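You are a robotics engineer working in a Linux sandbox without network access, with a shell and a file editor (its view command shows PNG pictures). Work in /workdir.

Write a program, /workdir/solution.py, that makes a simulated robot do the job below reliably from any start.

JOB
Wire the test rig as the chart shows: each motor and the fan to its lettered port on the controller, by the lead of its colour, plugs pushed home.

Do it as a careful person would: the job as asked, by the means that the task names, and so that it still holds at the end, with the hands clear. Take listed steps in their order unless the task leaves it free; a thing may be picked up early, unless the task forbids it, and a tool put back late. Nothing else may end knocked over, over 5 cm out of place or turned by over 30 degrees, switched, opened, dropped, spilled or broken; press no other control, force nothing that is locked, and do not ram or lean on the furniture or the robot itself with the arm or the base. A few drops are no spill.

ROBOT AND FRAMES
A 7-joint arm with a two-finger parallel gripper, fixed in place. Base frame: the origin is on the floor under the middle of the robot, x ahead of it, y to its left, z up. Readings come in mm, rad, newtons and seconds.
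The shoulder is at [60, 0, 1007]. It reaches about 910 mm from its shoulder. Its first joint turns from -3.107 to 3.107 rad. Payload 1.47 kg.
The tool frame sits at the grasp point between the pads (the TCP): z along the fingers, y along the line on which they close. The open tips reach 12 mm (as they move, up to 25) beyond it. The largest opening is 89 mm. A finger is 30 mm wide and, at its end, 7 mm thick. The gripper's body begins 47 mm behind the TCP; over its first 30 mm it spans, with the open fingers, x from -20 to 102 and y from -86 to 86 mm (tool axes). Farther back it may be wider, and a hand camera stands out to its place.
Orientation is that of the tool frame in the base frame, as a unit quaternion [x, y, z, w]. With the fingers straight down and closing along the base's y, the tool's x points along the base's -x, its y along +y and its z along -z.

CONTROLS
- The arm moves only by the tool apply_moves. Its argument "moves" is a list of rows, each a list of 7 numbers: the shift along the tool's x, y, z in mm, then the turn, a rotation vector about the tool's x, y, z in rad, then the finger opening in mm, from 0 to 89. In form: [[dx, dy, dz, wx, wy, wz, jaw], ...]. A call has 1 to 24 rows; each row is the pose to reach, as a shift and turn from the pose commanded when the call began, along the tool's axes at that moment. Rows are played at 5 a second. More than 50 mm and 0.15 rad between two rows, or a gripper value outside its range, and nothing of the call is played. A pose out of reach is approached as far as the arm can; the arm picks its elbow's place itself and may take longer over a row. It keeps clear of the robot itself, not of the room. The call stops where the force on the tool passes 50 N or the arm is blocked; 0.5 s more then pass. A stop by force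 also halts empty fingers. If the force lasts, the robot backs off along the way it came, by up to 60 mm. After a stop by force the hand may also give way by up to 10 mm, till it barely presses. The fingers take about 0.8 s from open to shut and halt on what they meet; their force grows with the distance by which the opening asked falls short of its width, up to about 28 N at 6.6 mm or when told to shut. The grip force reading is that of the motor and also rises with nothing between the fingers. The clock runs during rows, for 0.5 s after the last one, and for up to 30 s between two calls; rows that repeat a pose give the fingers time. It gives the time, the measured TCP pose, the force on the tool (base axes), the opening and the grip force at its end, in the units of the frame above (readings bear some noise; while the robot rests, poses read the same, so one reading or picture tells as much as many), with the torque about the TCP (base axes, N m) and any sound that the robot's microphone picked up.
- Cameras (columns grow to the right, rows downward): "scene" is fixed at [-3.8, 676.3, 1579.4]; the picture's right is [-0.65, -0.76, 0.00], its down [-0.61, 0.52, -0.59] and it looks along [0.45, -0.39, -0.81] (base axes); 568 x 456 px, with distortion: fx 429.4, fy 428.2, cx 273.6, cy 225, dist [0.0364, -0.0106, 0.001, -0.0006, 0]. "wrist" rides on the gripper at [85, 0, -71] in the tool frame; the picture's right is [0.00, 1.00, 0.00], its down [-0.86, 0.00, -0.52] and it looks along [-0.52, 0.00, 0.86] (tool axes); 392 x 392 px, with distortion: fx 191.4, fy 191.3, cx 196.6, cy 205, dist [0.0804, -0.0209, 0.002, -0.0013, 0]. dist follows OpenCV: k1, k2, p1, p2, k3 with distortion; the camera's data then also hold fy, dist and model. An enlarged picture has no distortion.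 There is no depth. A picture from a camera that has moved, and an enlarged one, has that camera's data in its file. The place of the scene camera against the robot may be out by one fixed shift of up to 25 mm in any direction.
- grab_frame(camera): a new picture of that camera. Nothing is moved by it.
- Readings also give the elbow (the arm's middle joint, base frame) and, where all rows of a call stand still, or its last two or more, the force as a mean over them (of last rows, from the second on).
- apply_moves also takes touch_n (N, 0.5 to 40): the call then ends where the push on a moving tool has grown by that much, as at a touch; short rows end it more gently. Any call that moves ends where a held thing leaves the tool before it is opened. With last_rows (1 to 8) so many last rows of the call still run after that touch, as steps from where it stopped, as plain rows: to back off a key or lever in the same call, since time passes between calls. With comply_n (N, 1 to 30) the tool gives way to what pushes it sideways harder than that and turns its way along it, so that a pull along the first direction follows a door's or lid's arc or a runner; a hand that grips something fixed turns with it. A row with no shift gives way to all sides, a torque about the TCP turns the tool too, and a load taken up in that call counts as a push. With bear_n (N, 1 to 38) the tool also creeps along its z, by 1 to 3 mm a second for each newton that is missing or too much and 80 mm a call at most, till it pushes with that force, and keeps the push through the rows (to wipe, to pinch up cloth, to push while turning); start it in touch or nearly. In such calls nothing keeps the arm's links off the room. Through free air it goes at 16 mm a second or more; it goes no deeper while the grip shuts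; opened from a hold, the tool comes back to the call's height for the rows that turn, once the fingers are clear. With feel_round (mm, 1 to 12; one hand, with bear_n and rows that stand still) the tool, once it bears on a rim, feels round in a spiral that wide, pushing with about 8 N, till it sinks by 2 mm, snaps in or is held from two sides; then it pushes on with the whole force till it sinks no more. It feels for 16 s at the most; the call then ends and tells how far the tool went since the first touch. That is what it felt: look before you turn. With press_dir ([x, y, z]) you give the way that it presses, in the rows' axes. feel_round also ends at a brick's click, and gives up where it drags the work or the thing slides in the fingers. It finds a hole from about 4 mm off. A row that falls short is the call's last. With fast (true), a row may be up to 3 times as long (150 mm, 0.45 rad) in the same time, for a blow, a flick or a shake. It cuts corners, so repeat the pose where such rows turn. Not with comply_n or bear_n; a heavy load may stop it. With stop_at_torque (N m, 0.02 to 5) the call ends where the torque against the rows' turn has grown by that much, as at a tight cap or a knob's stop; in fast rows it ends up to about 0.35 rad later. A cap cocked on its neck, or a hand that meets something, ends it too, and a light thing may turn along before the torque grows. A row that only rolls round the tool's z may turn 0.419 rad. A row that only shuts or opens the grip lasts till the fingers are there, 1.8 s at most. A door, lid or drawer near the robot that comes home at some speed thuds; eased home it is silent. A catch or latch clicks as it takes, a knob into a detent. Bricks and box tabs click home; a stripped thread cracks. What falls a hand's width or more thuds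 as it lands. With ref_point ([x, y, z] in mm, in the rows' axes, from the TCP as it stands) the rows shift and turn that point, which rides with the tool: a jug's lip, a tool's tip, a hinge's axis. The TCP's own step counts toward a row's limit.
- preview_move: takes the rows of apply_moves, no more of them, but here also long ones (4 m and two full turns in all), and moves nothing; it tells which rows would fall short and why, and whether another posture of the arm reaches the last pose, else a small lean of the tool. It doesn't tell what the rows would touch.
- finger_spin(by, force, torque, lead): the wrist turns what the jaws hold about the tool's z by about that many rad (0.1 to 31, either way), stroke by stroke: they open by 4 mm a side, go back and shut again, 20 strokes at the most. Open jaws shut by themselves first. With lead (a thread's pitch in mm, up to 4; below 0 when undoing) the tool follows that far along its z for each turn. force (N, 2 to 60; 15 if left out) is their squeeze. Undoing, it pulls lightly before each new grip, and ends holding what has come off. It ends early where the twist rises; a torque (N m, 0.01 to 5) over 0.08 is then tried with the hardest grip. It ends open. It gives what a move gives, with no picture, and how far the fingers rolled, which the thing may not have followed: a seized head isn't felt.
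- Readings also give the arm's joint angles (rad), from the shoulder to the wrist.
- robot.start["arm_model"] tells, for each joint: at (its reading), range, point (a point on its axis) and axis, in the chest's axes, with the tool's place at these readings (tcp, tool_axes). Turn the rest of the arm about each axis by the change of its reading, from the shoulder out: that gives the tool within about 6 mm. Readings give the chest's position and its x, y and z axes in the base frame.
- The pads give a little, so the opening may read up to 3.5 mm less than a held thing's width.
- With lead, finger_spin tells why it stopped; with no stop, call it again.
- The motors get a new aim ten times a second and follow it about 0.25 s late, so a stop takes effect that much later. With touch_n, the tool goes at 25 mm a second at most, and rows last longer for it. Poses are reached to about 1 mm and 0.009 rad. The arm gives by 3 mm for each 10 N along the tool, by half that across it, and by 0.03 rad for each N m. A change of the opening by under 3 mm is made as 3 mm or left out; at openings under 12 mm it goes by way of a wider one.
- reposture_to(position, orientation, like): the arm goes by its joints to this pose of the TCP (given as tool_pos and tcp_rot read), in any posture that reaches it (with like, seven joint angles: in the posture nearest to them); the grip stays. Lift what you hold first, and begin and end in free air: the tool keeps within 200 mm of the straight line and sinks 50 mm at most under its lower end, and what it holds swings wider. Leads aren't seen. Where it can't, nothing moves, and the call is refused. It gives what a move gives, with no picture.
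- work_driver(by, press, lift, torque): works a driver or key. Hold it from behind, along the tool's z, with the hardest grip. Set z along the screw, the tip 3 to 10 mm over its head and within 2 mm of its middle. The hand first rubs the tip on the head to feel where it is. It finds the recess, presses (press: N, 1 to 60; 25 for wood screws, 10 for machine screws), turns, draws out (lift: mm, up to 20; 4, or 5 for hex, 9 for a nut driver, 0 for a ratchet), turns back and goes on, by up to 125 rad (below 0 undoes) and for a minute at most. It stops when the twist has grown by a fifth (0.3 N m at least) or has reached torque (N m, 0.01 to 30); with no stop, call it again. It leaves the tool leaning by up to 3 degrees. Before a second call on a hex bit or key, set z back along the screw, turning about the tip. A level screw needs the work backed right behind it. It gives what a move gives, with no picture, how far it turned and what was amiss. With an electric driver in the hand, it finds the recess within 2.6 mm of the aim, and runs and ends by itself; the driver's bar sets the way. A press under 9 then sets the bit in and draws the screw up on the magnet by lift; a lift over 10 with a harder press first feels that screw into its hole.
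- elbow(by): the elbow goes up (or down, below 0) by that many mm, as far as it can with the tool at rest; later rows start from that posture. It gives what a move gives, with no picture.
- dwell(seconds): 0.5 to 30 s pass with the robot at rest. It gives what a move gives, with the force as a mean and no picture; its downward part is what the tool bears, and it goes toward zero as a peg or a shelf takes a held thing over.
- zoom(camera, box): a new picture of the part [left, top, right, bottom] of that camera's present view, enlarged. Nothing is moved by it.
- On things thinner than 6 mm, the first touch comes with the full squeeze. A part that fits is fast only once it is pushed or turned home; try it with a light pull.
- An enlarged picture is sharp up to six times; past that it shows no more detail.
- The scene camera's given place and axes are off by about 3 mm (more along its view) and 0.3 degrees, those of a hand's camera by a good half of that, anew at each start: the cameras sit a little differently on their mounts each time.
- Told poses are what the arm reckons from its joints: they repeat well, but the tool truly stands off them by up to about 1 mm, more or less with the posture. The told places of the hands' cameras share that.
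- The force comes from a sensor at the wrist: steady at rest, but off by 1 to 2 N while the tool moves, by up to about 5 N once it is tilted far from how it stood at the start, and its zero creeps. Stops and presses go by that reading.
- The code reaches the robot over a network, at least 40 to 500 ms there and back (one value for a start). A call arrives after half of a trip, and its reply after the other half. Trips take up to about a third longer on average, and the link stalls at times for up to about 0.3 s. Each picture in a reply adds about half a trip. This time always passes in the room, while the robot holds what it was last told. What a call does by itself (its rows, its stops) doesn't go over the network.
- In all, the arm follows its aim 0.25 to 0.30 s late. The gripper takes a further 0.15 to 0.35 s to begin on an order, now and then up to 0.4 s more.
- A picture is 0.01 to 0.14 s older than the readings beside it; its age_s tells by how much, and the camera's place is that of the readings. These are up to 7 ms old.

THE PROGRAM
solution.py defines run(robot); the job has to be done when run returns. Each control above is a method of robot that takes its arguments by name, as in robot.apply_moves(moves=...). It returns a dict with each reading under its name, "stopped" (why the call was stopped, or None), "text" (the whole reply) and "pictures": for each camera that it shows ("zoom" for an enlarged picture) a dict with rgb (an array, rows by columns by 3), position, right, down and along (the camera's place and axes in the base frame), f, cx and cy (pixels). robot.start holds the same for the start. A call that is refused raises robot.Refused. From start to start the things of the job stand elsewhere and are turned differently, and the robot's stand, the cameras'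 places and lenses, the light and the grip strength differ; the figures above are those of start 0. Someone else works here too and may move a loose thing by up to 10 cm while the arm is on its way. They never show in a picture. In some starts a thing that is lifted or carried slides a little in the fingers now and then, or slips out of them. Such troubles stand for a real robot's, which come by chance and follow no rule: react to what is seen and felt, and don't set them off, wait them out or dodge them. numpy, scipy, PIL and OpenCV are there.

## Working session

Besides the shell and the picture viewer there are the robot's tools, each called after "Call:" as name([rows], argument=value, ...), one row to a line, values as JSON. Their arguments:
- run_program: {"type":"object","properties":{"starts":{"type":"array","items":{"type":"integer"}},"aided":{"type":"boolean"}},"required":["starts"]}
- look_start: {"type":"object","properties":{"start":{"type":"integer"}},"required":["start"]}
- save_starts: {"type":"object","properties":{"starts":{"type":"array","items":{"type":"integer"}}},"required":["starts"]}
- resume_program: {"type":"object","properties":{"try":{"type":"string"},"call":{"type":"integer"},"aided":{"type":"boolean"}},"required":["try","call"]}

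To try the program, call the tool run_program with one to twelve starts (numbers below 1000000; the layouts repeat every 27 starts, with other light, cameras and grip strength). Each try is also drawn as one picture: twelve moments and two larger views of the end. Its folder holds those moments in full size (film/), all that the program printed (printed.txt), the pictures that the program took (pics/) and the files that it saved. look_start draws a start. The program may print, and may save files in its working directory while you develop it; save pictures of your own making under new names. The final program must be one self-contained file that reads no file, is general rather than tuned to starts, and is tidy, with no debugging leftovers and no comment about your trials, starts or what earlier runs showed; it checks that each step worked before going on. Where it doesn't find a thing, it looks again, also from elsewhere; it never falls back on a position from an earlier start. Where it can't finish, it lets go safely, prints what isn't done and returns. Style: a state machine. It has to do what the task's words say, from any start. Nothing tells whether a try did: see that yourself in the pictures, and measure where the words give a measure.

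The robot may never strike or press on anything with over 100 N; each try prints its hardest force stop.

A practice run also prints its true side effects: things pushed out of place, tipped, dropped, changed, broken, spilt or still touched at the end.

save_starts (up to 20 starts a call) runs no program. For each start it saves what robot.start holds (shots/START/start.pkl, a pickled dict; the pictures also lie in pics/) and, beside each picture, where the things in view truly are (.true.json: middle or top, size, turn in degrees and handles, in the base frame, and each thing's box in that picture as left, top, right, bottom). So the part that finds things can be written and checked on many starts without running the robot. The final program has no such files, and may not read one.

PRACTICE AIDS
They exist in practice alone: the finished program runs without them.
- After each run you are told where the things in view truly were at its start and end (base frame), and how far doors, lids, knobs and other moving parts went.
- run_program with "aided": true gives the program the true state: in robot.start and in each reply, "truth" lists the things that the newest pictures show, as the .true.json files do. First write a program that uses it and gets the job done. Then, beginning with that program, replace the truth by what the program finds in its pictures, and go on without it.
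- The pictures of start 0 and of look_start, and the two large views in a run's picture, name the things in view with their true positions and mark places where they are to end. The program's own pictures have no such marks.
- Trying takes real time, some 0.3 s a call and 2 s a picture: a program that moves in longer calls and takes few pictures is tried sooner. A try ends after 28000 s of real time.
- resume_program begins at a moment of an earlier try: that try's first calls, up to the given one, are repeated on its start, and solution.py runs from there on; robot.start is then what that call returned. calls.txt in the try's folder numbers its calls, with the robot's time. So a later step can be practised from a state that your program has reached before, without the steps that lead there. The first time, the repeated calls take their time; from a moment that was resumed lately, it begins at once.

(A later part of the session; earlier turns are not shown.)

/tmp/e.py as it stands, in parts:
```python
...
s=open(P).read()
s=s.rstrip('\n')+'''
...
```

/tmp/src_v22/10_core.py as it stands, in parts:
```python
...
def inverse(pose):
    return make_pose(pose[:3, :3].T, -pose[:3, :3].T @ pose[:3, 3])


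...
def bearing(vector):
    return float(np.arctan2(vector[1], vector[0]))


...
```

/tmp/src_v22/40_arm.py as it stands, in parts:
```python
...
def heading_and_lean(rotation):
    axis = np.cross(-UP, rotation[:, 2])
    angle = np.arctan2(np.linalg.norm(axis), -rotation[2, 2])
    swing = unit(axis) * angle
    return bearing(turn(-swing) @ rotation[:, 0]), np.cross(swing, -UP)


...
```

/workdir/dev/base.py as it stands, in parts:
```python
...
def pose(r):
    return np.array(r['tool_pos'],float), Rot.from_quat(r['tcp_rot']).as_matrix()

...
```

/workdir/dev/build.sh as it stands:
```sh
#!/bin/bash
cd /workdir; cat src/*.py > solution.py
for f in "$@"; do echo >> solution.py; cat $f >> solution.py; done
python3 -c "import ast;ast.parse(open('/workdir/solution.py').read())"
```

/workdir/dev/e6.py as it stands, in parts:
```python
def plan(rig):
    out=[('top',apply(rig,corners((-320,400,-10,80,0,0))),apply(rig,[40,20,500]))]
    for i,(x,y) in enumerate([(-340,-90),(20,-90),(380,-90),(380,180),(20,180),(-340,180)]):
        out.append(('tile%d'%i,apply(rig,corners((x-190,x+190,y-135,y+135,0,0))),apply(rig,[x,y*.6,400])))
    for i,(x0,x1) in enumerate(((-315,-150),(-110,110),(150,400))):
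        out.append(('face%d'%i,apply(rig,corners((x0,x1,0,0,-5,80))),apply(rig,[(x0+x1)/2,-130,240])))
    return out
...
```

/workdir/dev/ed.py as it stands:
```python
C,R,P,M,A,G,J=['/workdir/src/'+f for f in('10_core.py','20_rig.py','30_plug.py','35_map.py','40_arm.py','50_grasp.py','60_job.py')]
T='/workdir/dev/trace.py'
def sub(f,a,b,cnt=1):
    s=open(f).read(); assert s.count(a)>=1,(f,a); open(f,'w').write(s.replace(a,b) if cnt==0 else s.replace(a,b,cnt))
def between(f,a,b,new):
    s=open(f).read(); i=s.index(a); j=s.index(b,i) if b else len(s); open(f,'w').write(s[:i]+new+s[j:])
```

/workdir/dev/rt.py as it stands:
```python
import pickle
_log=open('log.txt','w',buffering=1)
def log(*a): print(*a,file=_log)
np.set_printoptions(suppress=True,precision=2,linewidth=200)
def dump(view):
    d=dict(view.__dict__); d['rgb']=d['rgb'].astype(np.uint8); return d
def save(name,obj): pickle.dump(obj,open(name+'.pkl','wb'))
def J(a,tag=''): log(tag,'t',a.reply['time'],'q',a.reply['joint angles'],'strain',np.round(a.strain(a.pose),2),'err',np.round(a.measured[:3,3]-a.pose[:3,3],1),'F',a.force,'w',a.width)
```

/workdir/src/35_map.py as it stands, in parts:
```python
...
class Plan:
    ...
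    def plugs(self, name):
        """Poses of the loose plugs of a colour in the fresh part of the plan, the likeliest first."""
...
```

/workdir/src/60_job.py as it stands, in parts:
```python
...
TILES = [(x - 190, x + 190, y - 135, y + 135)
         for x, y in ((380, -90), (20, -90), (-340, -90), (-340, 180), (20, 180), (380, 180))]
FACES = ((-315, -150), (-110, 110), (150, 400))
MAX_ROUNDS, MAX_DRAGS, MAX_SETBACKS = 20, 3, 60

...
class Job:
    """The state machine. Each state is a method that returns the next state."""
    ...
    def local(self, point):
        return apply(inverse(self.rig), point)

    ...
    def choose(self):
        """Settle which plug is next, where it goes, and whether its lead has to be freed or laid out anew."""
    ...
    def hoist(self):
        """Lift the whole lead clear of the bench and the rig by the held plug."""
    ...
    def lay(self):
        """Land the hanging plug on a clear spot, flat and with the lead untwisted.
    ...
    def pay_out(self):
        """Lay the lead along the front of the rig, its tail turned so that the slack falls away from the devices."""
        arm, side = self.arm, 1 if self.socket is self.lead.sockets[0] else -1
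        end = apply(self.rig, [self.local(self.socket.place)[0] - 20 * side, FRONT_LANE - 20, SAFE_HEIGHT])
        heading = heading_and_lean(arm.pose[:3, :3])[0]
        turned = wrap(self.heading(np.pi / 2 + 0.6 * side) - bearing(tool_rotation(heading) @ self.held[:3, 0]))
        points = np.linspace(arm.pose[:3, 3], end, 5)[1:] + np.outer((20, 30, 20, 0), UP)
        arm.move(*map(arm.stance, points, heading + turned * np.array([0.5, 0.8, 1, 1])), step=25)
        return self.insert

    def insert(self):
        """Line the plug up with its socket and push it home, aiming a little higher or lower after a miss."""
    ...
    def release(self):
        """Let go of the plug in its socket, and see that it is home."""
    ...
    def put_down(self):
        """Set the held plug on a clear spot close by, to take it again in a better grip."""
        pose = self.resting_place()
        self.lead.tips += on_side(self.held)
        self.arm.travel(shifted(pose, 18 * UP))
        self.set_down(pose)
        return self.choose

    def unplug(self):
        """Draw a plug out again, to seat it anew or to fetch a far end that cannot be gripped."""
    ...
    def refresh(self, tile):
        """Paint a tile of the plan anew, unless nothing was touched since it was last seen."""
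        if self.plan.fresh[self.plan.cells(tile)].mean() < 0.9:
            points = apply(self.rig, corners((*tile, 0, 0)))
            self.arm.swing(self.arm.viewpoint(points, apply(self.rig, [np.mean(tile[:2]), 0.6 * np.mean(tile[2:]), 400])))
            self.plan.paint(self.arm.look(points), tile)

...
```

View /workdir/v/a.png

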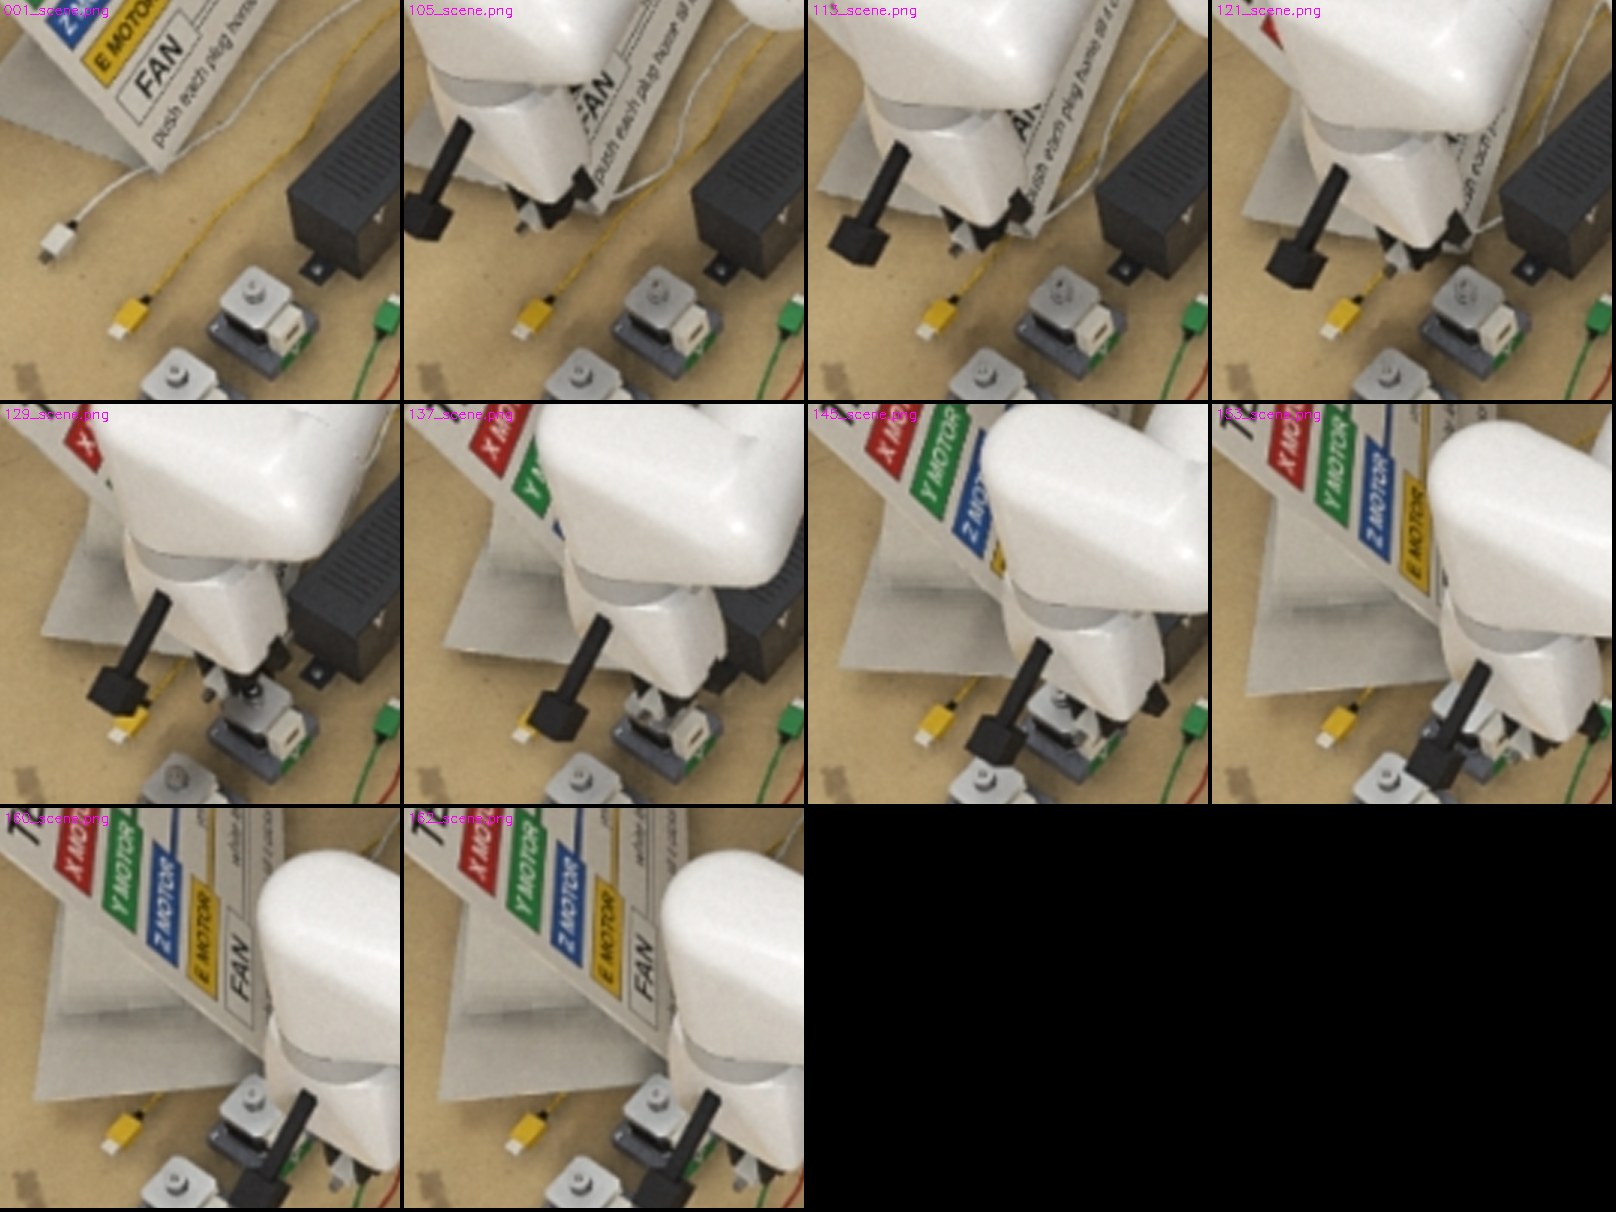

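```bash
cd /workdir; grep -B3 "not where" runs/024_start77/log.txt | grep fit | cut -c1-150; cat dev/fits.py; python3 dev/fits.py 024_start77:34,35,36,37,38,43,44,45
```

```text
   fit034 look 0.70 (42.4 -85.0 14.7 h11 u3 r116) moved [ 2.2 -1.5  8.7] intool [  5.9   0.3 102.8] pitch 1.2 roll -63.7
   fit035 look 0.68 (41.0 -85.2 11.8 h11 u2 r118) moved [-1.6 -2.6  1.1] intool [ 6.7 -0.1 54.8] pitch 4.6 roll -61.6
   fit036 look 0.49 (41.2 -87.3 7.9 h12 u0 r-157) moved [-0.4 -2.4  3.7] intool [ 8.1  1.9 22.7] pitch 6.5 roll 23.0
   fit037 look 0.61 (41.9 -80.2 10.5 h12 u-4 r90) moved [0.3 1.8 4.5] intool [  5.3  -2.2 106.4] pitch 8.6 roll -81.4
   fit038 look 0.58 (43.0 -83.8 13.8 h11 u-7 r-10) moved [ 0.6 -1.9  7.8] intool [  6.5   0.6 102.8] pitch 10.3 roll 9.8
   fit043 look 0.60 (-361.7 -118.2 8.7 h139 u-14 r90) moved [1.3 4.1 2.7] intool [  6.   -5.4 106. ] pitch 17.7 roll -72.3
   fit044 look 0.58 (-361.2 -117.8 8.9 h139 u-14 r89) moved [1.1 3.5 2.9] intool [  2.9  -3.7 107.7] pitch 17.7 roll -72.3
   fit065 look 0.53 (-230.4 131.3 14.1 h-168 u-20 r1) moved [0.5 0.6 8.1] intool [  5.3   0.6 103.7] pitch 163.5 roll -1.0
   fit066 look 0.56 (-230.3 131.2 14.3 h-168 u-22 r2) moved [0.9 2.7 8.3] intool [  5.    0.  100.9] pitch 161.9 roll -1.2
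   fit067 look 0.55 (-230.0 131.0 13.9 h-168 u-21 r2) moved [0.2 1.  7.9] intool [  5.    0.2 102.3] pitch 163.3 roll -1.2
   fit078 look 0.09 (337.7 -67.0 28.2 h138 u1 r89) moved [-3.1  3.9 22.2] intool [ 0.1 -1.5 84.9] pitch 3.2 roll -86.7
   fit079 look 0.64 (-357.9 -116.1 7.0 h137 u-12 r17) moved [-0.2 -0.   1. ] intool [  2.3   0.8 110. ] pitch 16.1 roll -16.7
   fit080 look 0.51 (-356.0 -118.3 8.5 h138 u-13 r19) moved [-3.1  0.6  0.8] intool [ 6.7 -0.5 53.3] pitch 5.0 roll -18.4
   fit085 look 0.53 (155.5 -127.0 11.0 h23 u-15 r71) moved [-6.6 -1.4  5. ] intool [ -7.1 -11.8 109.2] pitch 25.7 roll -62.8
   fit086 look 0.51 (153.9 -125.4 8.4 h20 u-19 r6) moved [-6.1  1.2  2.4] intool [-12.  -13.9 111.7] pitch 32.1 roll -14.2
   fit087 look 0.47 (153.8 -125.3 8.4 h20 u-19 r5) moved [-6.1  2.   2.4] intool [-10.5 -15.3 111.9] pitch 32.3 roll -11.5
   fit102 look 0.00 (-10.3 243.6 6.4 h-150 u-0 r0) moved [-0.5 -1.5  0.4] intool [  2.2 -10.4 113.9] pitch 3.8 roll -9.8
exec(open('/workdir/dev/lib.py').read())
def LF(run,n):
    d=L(f'/workdir/runs/{run}/fit{int(n):03d}.pkl'); v=d['view']; v['rgb']=cv2.imdecode(v['rgb'],1); v['hidden']=np.zeros(v['shape'],bool); d['view']=LD(v)
    d['parts']=[Part(*p) for p in d['parts']]; return d
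if __name__=='__main__' and len(sys.argv)>1:
    ims=[]
    for a in sys.argv[1:]:
        run,ns=a.split(':')
        for n in ns.split(','):
            d=LF(run,n); ims.append(txt(draw(d['view'],d['pose'],d['parts']),'%s %s %s'%(run,n,np.round(d['seen'],2))))
    cv2.imwrite('/workdir/v/a.png',grid(ims,4))
```

View /workdir/v/a.png

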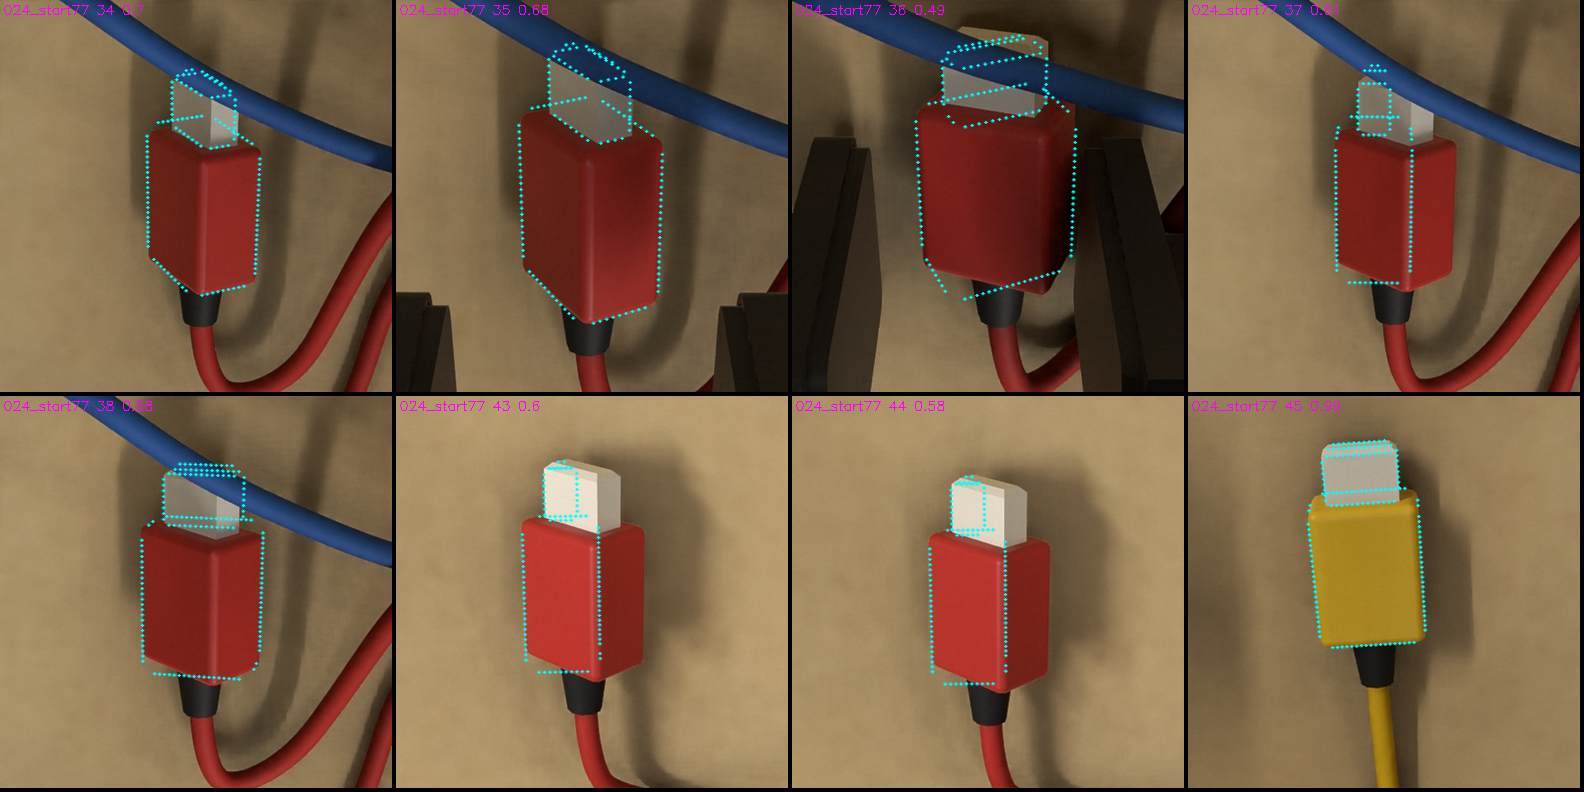

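```bash
cd /workdir; python3 - <<'E'
exec(open('dev/ed.py').read())
sub(J,"heading + turned * np.array([0.5, 0.8, 1, 1])","heading + turned * np.array(TURNS)")
sub(J,"MAX_ROUNDS, MAX_DRAGS","TURNS = [0.5, 0.8, 1, 1]\nMAX_ROUNDS, MAX_DRAGS")
E
cat > dev/x_roll.py <<'E'
VARIANTS=[[0.5,0.8,1,1],[0,0.3,0.9,1],[0,0,0.4,1]]
def far(job,tag):
    r=job.robot.dwell(seconds=.5); T=r['truth']; T=T['things'] if isinstance(T,dict) else T
    ps=[t for t in T if t['name'].startswith(job.lead.colour+' plug') and np.linalg.norm(np.array(t['centre'])-job.anchor)<200 and t['centre'][2]<775]
    return '%s[%s]'%(tag,' '.join('%d %d z%d t%s'%(*job.local(np.array(t['centre'])),t.get('tilt')) for t in ps))
def run(robot):
    global TURNS
    job=Job(robot); state=job.find_rig
    while state!=job.choose: state=state()
    k=int(robot.start['tool_pos'][0]*10)%3
    for colour in('yellow','white'):
        job.lead=next(l for l in job.leads if l.colour==colour); job.lead.rounds=-8
        first=True
        for rep in range(3):
            TURNS=VARIANTS[(k+rep)%3]
            try:
                if first:
                    state=job.choose()
                    while state!=job.hoist: state=state()
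                else:
                    state=job.unplug()
                first=False
                job.hoist(); job.lay(); a=job.arm
                held=inverse(job.rig)@a.pose@job.held
                h='land h%d lean %s'%(np.degrees(bearing(held[:3,0])),np.round(np.degrees(heading_and_lean(job.rig[:3,:3].T@a.pose[:3,:3])[1][:2])))
                job.pay_out()
                if job.insert()!=job.release: log('   X no insert'); job.put_down(); break
                job.release(); job.plan.fresh[:]=False; job.lead.plugs=[job.lead.plugs[0]]
                job.refresh(TILES[0 if job.local(job.anchor)[0]>0 else 2])
                log('   X',colour,TURNS,h,'to',round(job.local(job.anchor)[0]),far(job,'end'))
            except Setback as e:
                log('   X setback',e); return
        job.lead.rounds=99
E
dev/build.sh dev/rt.py dev/trace.py dev/x_roll.py
```

```text
(no output)
```

Call:
run_program(starts=[0,2,5,7,11,13,18,21], aided=true)

```text
start 0: the program ran to its end; ended at 597 s after 302 calls; force stops 0; side effects: none; picture: runs/026_start0/film.png
truly, at the start (base frame, mm): red lead middle [351.0, 368.0, 742.0]; red plug middle [162.0, 541.0, 746.0], turned 47.0 degrees; red plug middle [540.0, 194.0, 746.0], turned -133.0 degrees; green lead middle [346.0, 426.0, 743.0]; green plug middle [230.0, 563.0, 746.0], turned 40.0 degrees; green plug middle [461.0, 290.0, 746.0], turned -140.0 degrees; blue lead middle [517.0, 125.0, 743.0]; blue plug middle [388.0, 249.0, 746.0], turned 46.0 degrees; blue plug middle [646.0, 1.0, 746.0], turned -134.0 degrees; yellow lead middle [597.0, 372.0, 743.0]; yellow plug middle [406.0, 542.0, 746.0], turned 48.0 degrees; yellow plug middle [790.0, 202.0, 746.0], turned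 -130.0 degrees; white lead middle [547.0, 472.0, 742.0]; white plug middle [356.0, 680.0, 746.0], turned 42.0 degrees; white plug middle [737.0, 264.0, 746.0], turned -136.0 degrees
truly, at the end (base frame, mm): red lead middle [351.0, 368.0, 742.0]; red plug middle [162.0, 541.0, 746.0], turned 47.0 degrees; red plug middle [540.0, 194.0, 746.0], turned -133.0 degrees; green lead middle [346.0, 426.0, 743.0]; green plug middle [230.0, 563.0, 746.0], turned 40.0 degrees; green plug middle [461.0, 290.0, 746.0], turned -140.0 degrees; blue lead middle [517.0, 125.0, 743.0]; blue plug middle [388.0, 249.0, 746.0], turned 46.0 degrees; blue plug middle [646.0, 1.0, 746.0], turned -134.0 degrees; yellow lead middle [486.0, 138.0, 747.0]; yellow plug middle [327.0, 322.0, 746.0], turned 30.0 degrees; yellow plug middle [684.0, 105.0, 780.0], turned -45.0 degrees; white lead middle [517.0, 88.0, 748.0]; white plug middle [734.0, -14.0, 746.0], turned -82.0 degrees; white plug middle [490.0, 299.0, 781.0], turned -45.0 degrees

start 2: the program ran to its end; ended at 579 s after 290 calls; force stops 0; side effects: none; picture: runs/026_start2/film.png
truly, at the start (base frame, mm): red lead middle [329.0, 228.0, 742.0]; red plug middle [127.0, 386.0, 746.0], turned 52.0 degrees; red plug middle [530.0, 70.0, 746.0], turned -128.0 degrees; green lead middle [123.0, 435.0, 743.0]; green plug middle [-5.0, 560.0, 746.0], turned 46.0 degrees; green plug middle [251.0, 309.0, 746.0], turned -134.0 degrees; blue lead middle [505.0, 143.0, 743.0]; blue plug middle [388.0, 278.0, 746.0], turned 41.0 degrees; blue plug middle [623.0, 8.0, 746.0], turned -139.0 degrees; yellow lead middle [474.0, 442.0, 743.0]; yellow plug middle [288.0, 619.0, 746.0], turned 46.0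 degrees; yellow plug middle [660.0, 265.0, 746.0], turned -134.0 degrees; white lead middle [539.0, 427.0, 742.0]; white plug middle [335.0, 622.0, 746.0], turned 46.0 degrees; white plug middle [743.0, 232.0, 746.0], turned -134.0 degrees
truly, at the end (base frame, mm): red lead middle [328.0, 227.0, 743.0]; red plug middle [127.0, 386.0, 746.0], turned 52.0 degrees; red plug middle [530.0, 69.0, 746.0], turned -128.0 degrees; green lead middle [124.0, 435.0, 743.0]; green plug middle [-5.0, 560.0, 746.0], turned 46.0 degrees; green plug middle [251.0, 309.0, 746.0], turned -135.0 degrees; blue lead middle [505.0, 143.0, 743.0]; blue plug middle [388.0, 278.0, 746.0], turned 41.0 degrees; blue plug middle [623.0, 8.0, 746.0], turned -139.0 degrees; yellow lead middle [380.0, 167.0, 750.0]; yellow plug middle [260.0, 361.0, 748.0], turned 3.0 degrees; yellow plug middle [578.0, 140.0, 780.0], turned -45.0 degrees; white lead middle [517.0, 133.0, 757.0]; white plug middle [615.0, -58.0, 750.0], turned -55.0 degrees; white plug middle [303.0, 292.0, 749.0], turned 46.0 degrees

start 5: the program ran to its end; ended at 632 s after 301 calls; force stops 0; side effects: none; picture: runs/026_start5/film.png
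truly, at the start (base frame, mm): red lead middle [398.0, 202.0, 743.0]; red plug middle [179.0, 335.0, 746.0], turned 59.0 degrees; red plug middle [616.0, 67.0, 746.0], turned -121.0 degrees; green lead middle [172.0, 355.0, 743.0]; green plug middle [44.0, 480.0, 746.0], turned 45.0 degrees; green plug middle [299.0, 229.0, 746.0], turned -135.0 degrees; blue lead middle [488.0, 16.0, 743.0]; blue plug middle [355.0, 137.0, 746.0], turned 48.0 degrees; blue plug middle [621.0, -103.0, 746.0], turned -132.0 degrees; yellow lead middle [578.0, 355.0, 743.0]; yellow plug middle [381.0, 520.0, 748.0], turned 51.0 degrees; yellow plug middle [773.0, 188.0, 746.0], turned -130.0 degrees; white lead middle [492.0, 408.0, 742.0]; white plug middle [310.0, 623.0, 746.0], turned 40.0 degrees; white plug middle [675.0, 193.0, 746.0], turned -140.0 degrees
truly, at the end (base frame, mm): red lead middle [397.0, 201.0, 743.0]; red plug middle [179.0, 335.0, 746.0], turned 58.0 degrees; red plug middle [616.0, 67.0, 746.0], turned -121.0 degrees; green lead middle [172.0, 355.0, 743.0]; green plug middle [44.0, 480.0, 746.0], turned 45.0 degrees; green plug middle [299.0, 229.0, 746.0], turned -135.0 degrees; blue lead middle [487.0, 17.0, 743.0]; blue plug middle [360.0, 142.0, 746.0], turned 41.0 degrees; blue plug middle [621.0, -103.0, 746.0], turned -132.0 degrees; yellow lead middle [408.0, 122.0, 748.0]; yellow plug middle [592.0, 1.0, 746.0], turned -87.0 degrees; yellow plug middle [391.0, 327.0, 780.0], turned -45.0 degrees; white lead middle [456.0, 66.0, 748.0]; white plug middle [419.0, 299.0, 780.0], turned -45.0 degrees; white plug middle [639.0, -134.0, 746.0], turned -127.0 degrees

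start 7: the program ran to its end; ended at 656 s after 320 calls; force stops 0; side effects: none; picture: runs/026_start7/film.png
truly, at the start (base frame, mm): red lead middle [475.0, -91.0, 742.0]; red plug middle [487.0, 165.0, 746.0], turned -3.0 degrees; red plug middle [463.0, -347.0, 746.0], turned 177.0 degrees; green lead middle [402.0, 8.0, 743.0]; green plug middle [395.0, 187.0, 746.0], turned 2.0 degrees; green plug middle [408.0, -170.0, 746.0], turned -178.0 degrees; blue lead middle [388.0, -334.0, 743.0]; blue plug middle [354.0, -158.0, 746.0], turned 11.0 degrees; blue plug middle [423.0, -510.0, 746.0], turned -169.0 degrees; yellow lead middle [625.0, -199.0, 743.0]; yellow plug middle [627.0, 58.0, 746.0], turned 0.0 degrees; yellow plug middle [623.0, -455.0, 746.0], turned 180.0 degrees; white lead middle [693.0, -172.0, 742.0]; white plug middle [703.0, 110.0, 746.0], turned -2.0 degrees; white plug middle [682.0, -453.0, 746.0], turned 178.0 degrees
truly, at the end (base frame, mm): red lead middle [475.0, -91.0, 742.0]; red plug middle [487.0, 165.0, 746.0], turned -3.0 degrees; red plug middle [463.0, -347.0, 746.0], turned 177.0 degrees; green lead middle [402.0, 8.0, 743.0]; green plug middle [395.0, 187.0, 746.0], turned 2.0 degrees; green plug middle [408.0, -171.0, 746.0], turned -179.0 degrees; blue lead middle [389.0, -334.0, 743.0]; blue plug middle [354.0, -158.0, 746.0], turned 11.0 degrees; blue plug middle [423.0, -510.0, 746.0], turned -169.0 degrees; yellow lead middle [393.0, -284.0, 750.0]; yellow plug middle [508.0, -460.0, 781.0], turned -90.0 degrees; yellow plug middle [443.0, -59.0, 746.0], turned -37.0 degrees; white lead middle [420.0, -427.0, 749.0]; white plug middle [508.0, -550.0, 780.0], turned -90.0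 degrees; white plug middle [438.0, -226.0, 746.0], turned 37.0 degrees

start 11: the program ran to its end; ended at 110 s after 80 calls; force stops 0; side effects: none; picture: runs/026_start11/film.png
truly, at the start (base frame, mm): red lead middle [374.0, 411.0, 742.0]; red plug middle [213.0, 607.0, 746.0], turned 27.0 degrees; red plug middle [545.0, 221.0, 746.0], turned -139.0 degrees; green lead middle [253.0, 362.0, 743.0]; green plug middle [126.0, 488.0, 746.0], turned 45.0 degrees; green plug middle [379.0, 235.0, 746.0], turned -135.0 degrees; blue lead middle [580.0, 23.0, 743.0]; blue plug middle [467.0, 162.0, 746.0], turned 39.0 degrees; blue plug middle [694.0, -115.0, 746.0], turned -141.0 degrees; yellow lead middle [668.0, 319.0, 743.0]; yellow plug middle [477.0, 490.0, 746.0], turned 48.0 degrees; yellow plug middle [860.0, 149.0, 746.0], turned -131.0 degrees; white lead middle [607.0, 466.0, 742.0]; white plug middle [442.0, 695.0, 746.0], turned 35.0 degrees; white plug middle [778.0, 242.0, 746.0], turned -140.0 degrees; folded green t-shirt middle [58.0, 751.0, 771.0], turned -44.0 degrees
truly, at the end (base frame, mm): red lead middle [374.0, 411.0, 742.0]; red plug middle [213.0, 607.0, 746.0], turned 27.0 degrees; red plug middle [545.0, 221.0, 746.0], turned -139.0 degrees; green lead middle [253.0, 362.0, 743.0]; green plug middle [126.0, 488.0, 746.0], turned 45.0 degrees; green plug middle [379.0, 235.0, 746.0], turned -135.0 degrees; blue lead middle [580.0, 23.0, 743.0]; blue plug middle [467.0, 162.0, 746.0], turned 39.0 degrees; blue plug middle [694.0, -115.0, 746.0], turned -141.0 degrees; yellow lead middle [659.0, 330.0, 743.0]; yellow plug middle [475.0, 509.0, 746.0], turned 44.0 degrees; yellow plug middle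 [849.0, 159.0, 746.0], turned -132.0 degrees; white lead middle [607.0, 466.0, 742.0]; white plug middle [442.0, 695.0, 746.0], turned 35.0 degrees; white plug middle [778.0, 242.0, 746.0], turned -140.0 degrees; wiring chart middle [743.0, 574.0, 873.0], turned -36.0 degrees

start 13: the program ran to its end; ended at 652 s after 298 calls; force stops 0; side effects: none; picture: runs/026_start13/film.png
truly, at the start (base frame, mm): red lead middle [386.0, 242.0, 743.0]; red plug middle [198.0, 416.0, 746.0], turned 47.0 degrees; red plug middle [600.0, 112.0, 746.0], turned -100.0 degrees; green lead middle [306.0, 369.0, 743.0]; green plug middle [179.0, 495.0, 746.0], turned 45.0 degrees; green plug middle [433.0, 243.0, 746.0], turned -135.0 degrees; blue lead middle [586.0, 60.0, 743.0]; blue plug middle [478.0, 202.0, 746.0], turned 39.0 degrees; blue plug middle [697.0, -81.0, 746.0], turned -138.0 degrees; yellow lead middle [519.0, 383.0, 743.0]; yellow plug middle [343.0, 570.0, 746.0], turned 43.0 degrees; yellow plug middle [695.0, 197.0, 746.0], turned -137.0 degrees; white lead middle [573.0, 413.0, 742.0]; white plug middle [386.0, 625.0, 746.0], turned 41.0 degrees; white plug middle [758.0, 201.0, 746.0], turned -139.0 degrees; wiring chart middle [677.0, 516.0, 873.0], turned -37.0 degrees
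truly, at the end (base frame, mm): red lead middle [386.0, 242.0, 743.0]; red plug middle [198.0, 416.0, 746.0], turned 47.0 degrees; red plug middle [600.0, 112.0, 746.0], turned -100.0 degrees; green lead middle [306.0, 369.0, 743.0]; green plug middle [179.0, 495.0, 746.0], turned 45.0 degrees; green plug middle [433.0, 243.0, 746.0], turned -135.0 degrees; blue lead middle [586.0, 60.0, 743.0]; blue plug middle [478.0, 202.0, 746.0], turned 38.0 degrees; blue plug middle [697.0, -81.0, 746.0], turned -139.0 degrees; yellow lead middle [409.0, 165.0, 747.0]; yellow plug middle [614.0, 105.0, 780.0], turned -45.0 degrees; yellow plug middle [228.0, 340.0, 746.0], turned 42.0 degrees; white lead middle [399.0, 102.0, 746.0]; white plug middle [420.0, 299.0, 780.0], turned -45.0 degrees; white plug middle [595.0, -49.0, 746.0], turned -111.0 degrees

start 18: the program ran to its end; ended at 410 s after 208 calls; force stops 0; side effects: none; picture: runs/026_start18/film.png
truly, at the start (base frame, mm): red lead middle [544.0, -95.0, 742.0]; red plug middle [546.0, 161.0, 746.0], turned 0.0 degrees; red plug middle [542.0, -351.0, 746.0], turned 180.0 degrees; green lead middle [480.0, 99.0, 743.0]; green plug middle [490.0, 277.0, 746.0], turned -3.0 degrees; green plug middle [469.0, -80.0, 746.0], turned 177.0 degrees; blue lead middle [501.0, -324.0, 743.0]; blue plug middle [499.0, -145.0, 746.0], turned 1.0 degrees; blue plug middle [503.0, -502.0, 746.0], turned -179.0 degrees; yellow lead middle [754.0, -212.0, 743.0]; yellow plug middle [725.0, 43.0, 746.0], turned 7.0 degrees; yellow plug middle [783.0, -467.0, 746.0], turned -173.0 degrees; white lead middle [797.0, -97.0, 742.0]; white plug middle [768.0, 183.0, 746.0], turned 6.0 degrees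; white plug middle [825.0, -378.0, 746.0], turned -174.0 degrees
truly, at the end (base frame, mm): red lead middle [544.0, -95.0, 743.0]; red plug middle [546.0, 162.0, 746.0], turned 0.0 degrees; red plug middle [542.0, -351.0, 746.0], turned 180.0 degrees; green lead middle [480.0, 99.0, 743.0]; green plug middle [490.0, 277.0, 746.0], turned -3.0 degrees; green plug middle [469.0, -80.0, 746.0], turned 177.0 degrees; blue lead middle [501.0, -323.0, 743.0]; blue plug middle [499.0, -145.0, 746.0], turned 1.0 degrees; blue plug middle [503.0, -502.0, 746.0], turned -179.0 degrees; yellow lead middle [476.0, -233.0, 750.0]; yellow plug middle [522.0, -44.0, 748.0], turned -77.0 degrees; white lead middle [422.0, -293.0, 735.0]; white plug middle [512.0, -84.0, 750.0], turned -3.0 degrees; white plug middle [491.0, -536.0, 746.0], turned -152.0 degrees

start 21: the program ran to its end; ended at 612 s after 303 calls; force stops 0; side effects: none; picture: runs/026_start21/film.png
truly, at the start (base frame, mm): red lead middle [391.0, 253.0, 742.0]; red plug middle [218.0, 442.0, 746.0], turned 42.0 degrees; red plug middle [565.0, 64.0, 746.0], turned -138.0 degrees; green lead middle [163.0, 340.0, 743.0]; green plug middle [34.0, 464.0, 746.0], turned 46.0 degrees; green plug middle [292.0, 215.0, 746.0], turned -134.0 degrees; blue lead middle [578.0, 91.0, 743.0]; blue plug middle [460.0, 225.0, 746.0], turned 41.0 degrees; blue plug middle [697.0, -43.0, 746.0], turned -139.0 degrees; yellow lead middle [520.0, 446.0, 743.0]; yellow plug middle [304.0, 581.0, 746.0], turned 54.0 degrees; yellow plug middle [720.0, 292.0, 746.0], turned -139.0 degrees; white lead middle [519.0, 459.0, 742.0]; white plug middle [330.0, 668.0, 746.0], turned 41.0 degrees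; white plug middle [698.0, 242.0, 746.0], turned -139.0 degrees; wiring chart middle [629.0, 563.0, 873.0], turned -39.0 degrees
truly, at the end (base frame, mm): red lead middle [391.0, 253.0, 742.0]; red plug middle [218.0, 442.0, 746.0], turned 42.0 degrees; red plug middle [565.0, 64.0, 746.0], turned -138.0 degrees; green lead middle [163.0, 339.0, 743.0]; green plug middle [34.0, 463.0, 746.0], turned 46.0 degrees; green plug middle [292.0, 215.0, 746.0], turned -134.0 degrees; blue lead middle [578.0, 91.0, 743.0]; blue plug middle [460.0, 225.0, 746.0], turned 41.0 degrees; blue plug middle [697.0, -43.0, 746.0], turned -139.0 degrees; yellow lead middle [397.0, 125.0, 747.0]; yellow plug middle [578.0, -14.0, 746.0], turned -106.0 degrees; yellow plug middle [391.0, 327.0, 780.0], turned -45.0 degrees; white lead middle [434.0, 76.0, 748.0]; white plug middle [420.0, 299.0, 780.0], turned -45.0 degrees; white plug middle [628.0, -97.0, 749.0], turned -92.0 degrees
```

```bash
cd /workdir; ls runs | tail -30; grep ' X' runs/026_*/log.txt | cut -c1-220; wc -l src/*.py
```

```text
022_start44
022_start45
022_start46
022_start47
022_start55
022_start65
023_start48
023_start49
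023_start50
023_start51
023_start52
023_start53
023_start54
023_start56
023_start57
023_start58
023_start59
023_start72
024_start50
024_start71
024_start77
025_start77
026_start0
026_start11
026_start13
026_start18
026_start2
026_start21
026_start5
026_start7
runs/026_start0/log.txt:   X yellow [0, 0, 0.4, 1] land h5 lean [0. 0.] to -120 end[-141 -125 z6 t90]
runs/026_start0/log.txt:   X yellow [0.5, 0.8, 1, 1] land h-169 lean [16. 18.] to 370 end[395 -108 z9 t90]
runs/026_start0/log.txt:   X yellow [0, 0.3, 0.9, 1] land h4 lean [0. 0.] to -110 end[-132 -111 z6 t90]
runs/026_start0/log.txt:   X white [0, 0, 0.4, 1] land h-170 lean [25. 22.] to 430 end[459 -27 z12 t66]
runs/026_start0/log.txt:   X white [0.5, 0.8, 1, 1] land h-171 lean [25. 22.] to 430 end[436 -94 z6 t90]
runs/026_start0/log.txt:   X white [0, 0.3, 0.9, 1] land h-170 lean [20. 22.] to 370 end[393 -60 z6 t90]
runs/026_start11/log.txt:   X setback stopped in row 6: the held thing left the tool; the commanded pose is now the measured one
runs/026_start13/log.txt:   X yellow [0, 0.3, 0.9, 1] land h-175 lean [6. 6.] to 360 end[381 -150 z6 t90]
runs/026_start13/log.txt:   X yellow [0, 0, 0.4, 1] land h-175 lean [0. 0.] to 230 end[270 -126 z6 t90]
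runs/026_start13/log.txt:   X yellow [0.5, 0.8, 1, 1] land h5 lean [0. 0.] to -130 end[-164 -127 z9 t90]
runs/026_start13/log.txt:   X white [0, 0.3, 0.9, 1] land h-167 lean [13. 12.] to 380 end[402 -141 z6 t90]
runs/026_start13/log.txt:   X white [0, 0, 0.4, 1] land h-177 lean [10. 11.] to 320 end[339 -137 z6 t90]
runs/026_start13/log.txt:   X white [0.5, 0.8, 1, 1] land h-178 lean [15. 14.] to 380 end[370 -133 z6 t90]
runs/026_start18/log.txt:   X yellow [0, 0.3, 0.9, 1] land h-164 lean [16. 18.] to 330 end[336 -80 z6 t90]
runs/026_start18/log.txt:   X yellow [0, 0, 0.4, 1] land h0 lean [1. 6.] to -120 end[-146 -99 z6 t89]
runs/026_start18/log.txt:   X yellow [0.5, 0.8, 1, 1] land h0 lean [1. 6.] to -60 end[-91 -98 z8 t84]
runs/026_start18/log.txt:   X no insert
runs/026_start2/log.txt:   X yellow [0, 0, 0.4, 1] land h-175 lean [4. 4.] to 360 end[391 -114 z6 t90]
runs/026_start2/log.txt:   X yellow [0.5, 0.8, 1, 1] land h4 lean [0. 0.] to -130 end[-144 -78 z9 t90]
runs/026_start2/log.txt:   X yellow [0, 0.3, 0.9, 1] land h-4 lean [0. 0.] to -40 end[-105 -79 z8 t80]
runs/026_start2/log.txt:   X white [0, 0, 0.4, 1] land h-4 lean [0. 9.] to -20 end[-70 -88 z11 t81]
runs/026_start2/log.txt:   X white [0.5, 0.8, 1, 1] land h-178 lean [15. 14.] to 430 end[461 -131 z7 t85]
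runs/026_start2/log.txt:   X no insert
runs/026_start21/log.txt:   X yellow [0, 0.3, 0.9, 1] land h-177 lean [8. 9.] to 360 end[373 -104 z6 t90]
runs/026_start21/log.txt:   X yellow [0, 0, 0.4, 1] land h4 lean [0. 0.] to -130 end[-152 -125 z9 t90]
runs/026_start21/log.txt:   X yellow [0.5, 0.8, 1, 1] land h-175 lean [4. 4.] to 300 end[333 -120 z6 t90]
runs/026_start21/log.txt:   X white [0, 0.3, 0.9, 1] land h-167 lean [19. 15.] to 430 end[437 -156 z9 t90]
runs/026_start21/log.txt:   X white [0, 0, 0.4, 1] land h-4 lean [-0.  3.] to -80 end[-128 -86 z6 t90]
runs/026_start21/log.txt:   X white [0.5, 0.8, 1, 1] land h-167 lean [19. 15.] to 430 end[427 -143 z9 t90]
runs/026_start5/log.txt:   X yellow [0.5, 0.8, 1, 1] land h-176 lean [8. 9.] to 360 end[379 -87 z6 t90]
runs/026_start5/log.txt:   X yellow [0, 0.3, 0.9, 1] land h5 lean [0. 0.] to -130 end[-154 -89 z9 t90]
runs/026_start5/log.txt:   X yellow [0, 0, 0.4, 1] land h-176 lean [6. 7.] to 300 end[332 -99 z6 t90]
runs/026_start5/log.txt:   X white [0.5, 0.8, 1, 1] land h-169 lean [20. 18.] to 430 end[466 -148 z8 t77]
runs/026_start5/log.txt:   X white [0, 0.3, 0.9, 1] land h-4 lean [-0.  6.] to -90 end[-120 -73 z6 t90]
runs/026_start5/log.txt:   X white [0, 0, 0.4, 1] land h-169 lean [20. 18.] to 430 end[461 -162 z6 t90]
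runs/026_start7/log.txt:   X yellow [0, 0.3, 0.9, 1] land h-173 lean [22. 15.] to 400 end[377 -124 z6 t90]
runs/026_start7/log.txt:   X yellow [0, 0, 0.4, 1] land h0 lean [2. 2.] to 50 end[3 -59 z9 t90]
runs/026_start7/log.txt:   X yellow [0.5, 0.8, 1, 1] land h0 lean [0. 0.] to -120 end[-125 -75 z6 t90]
runs/026_start7/log.txt:   X white [0, 0.3, 0.9, 1] land h-175 lean [30. 19.] to 430 end[414 -122 z6 t90]
runs/026_start7/log.txt:   X white [0, 0, 0.4, 1] land h-179 lean [33. 21.] to 430 end[411 -103 z6 t90]
runs/026_start7/log.txt:   X white [0.5, 0.8, 1, 1] land h-9 lean [ 7. 10.] to 40 end[42 -81 z6 t88]
  206 src/10_core.py
  150 src/20_rig.py
  156 src/30_plug.py
  123 src/35_map.py
  216 src/40_arm.py
  100 src/50_grasp.py
  630 src/60_job.py
 1581 total
```

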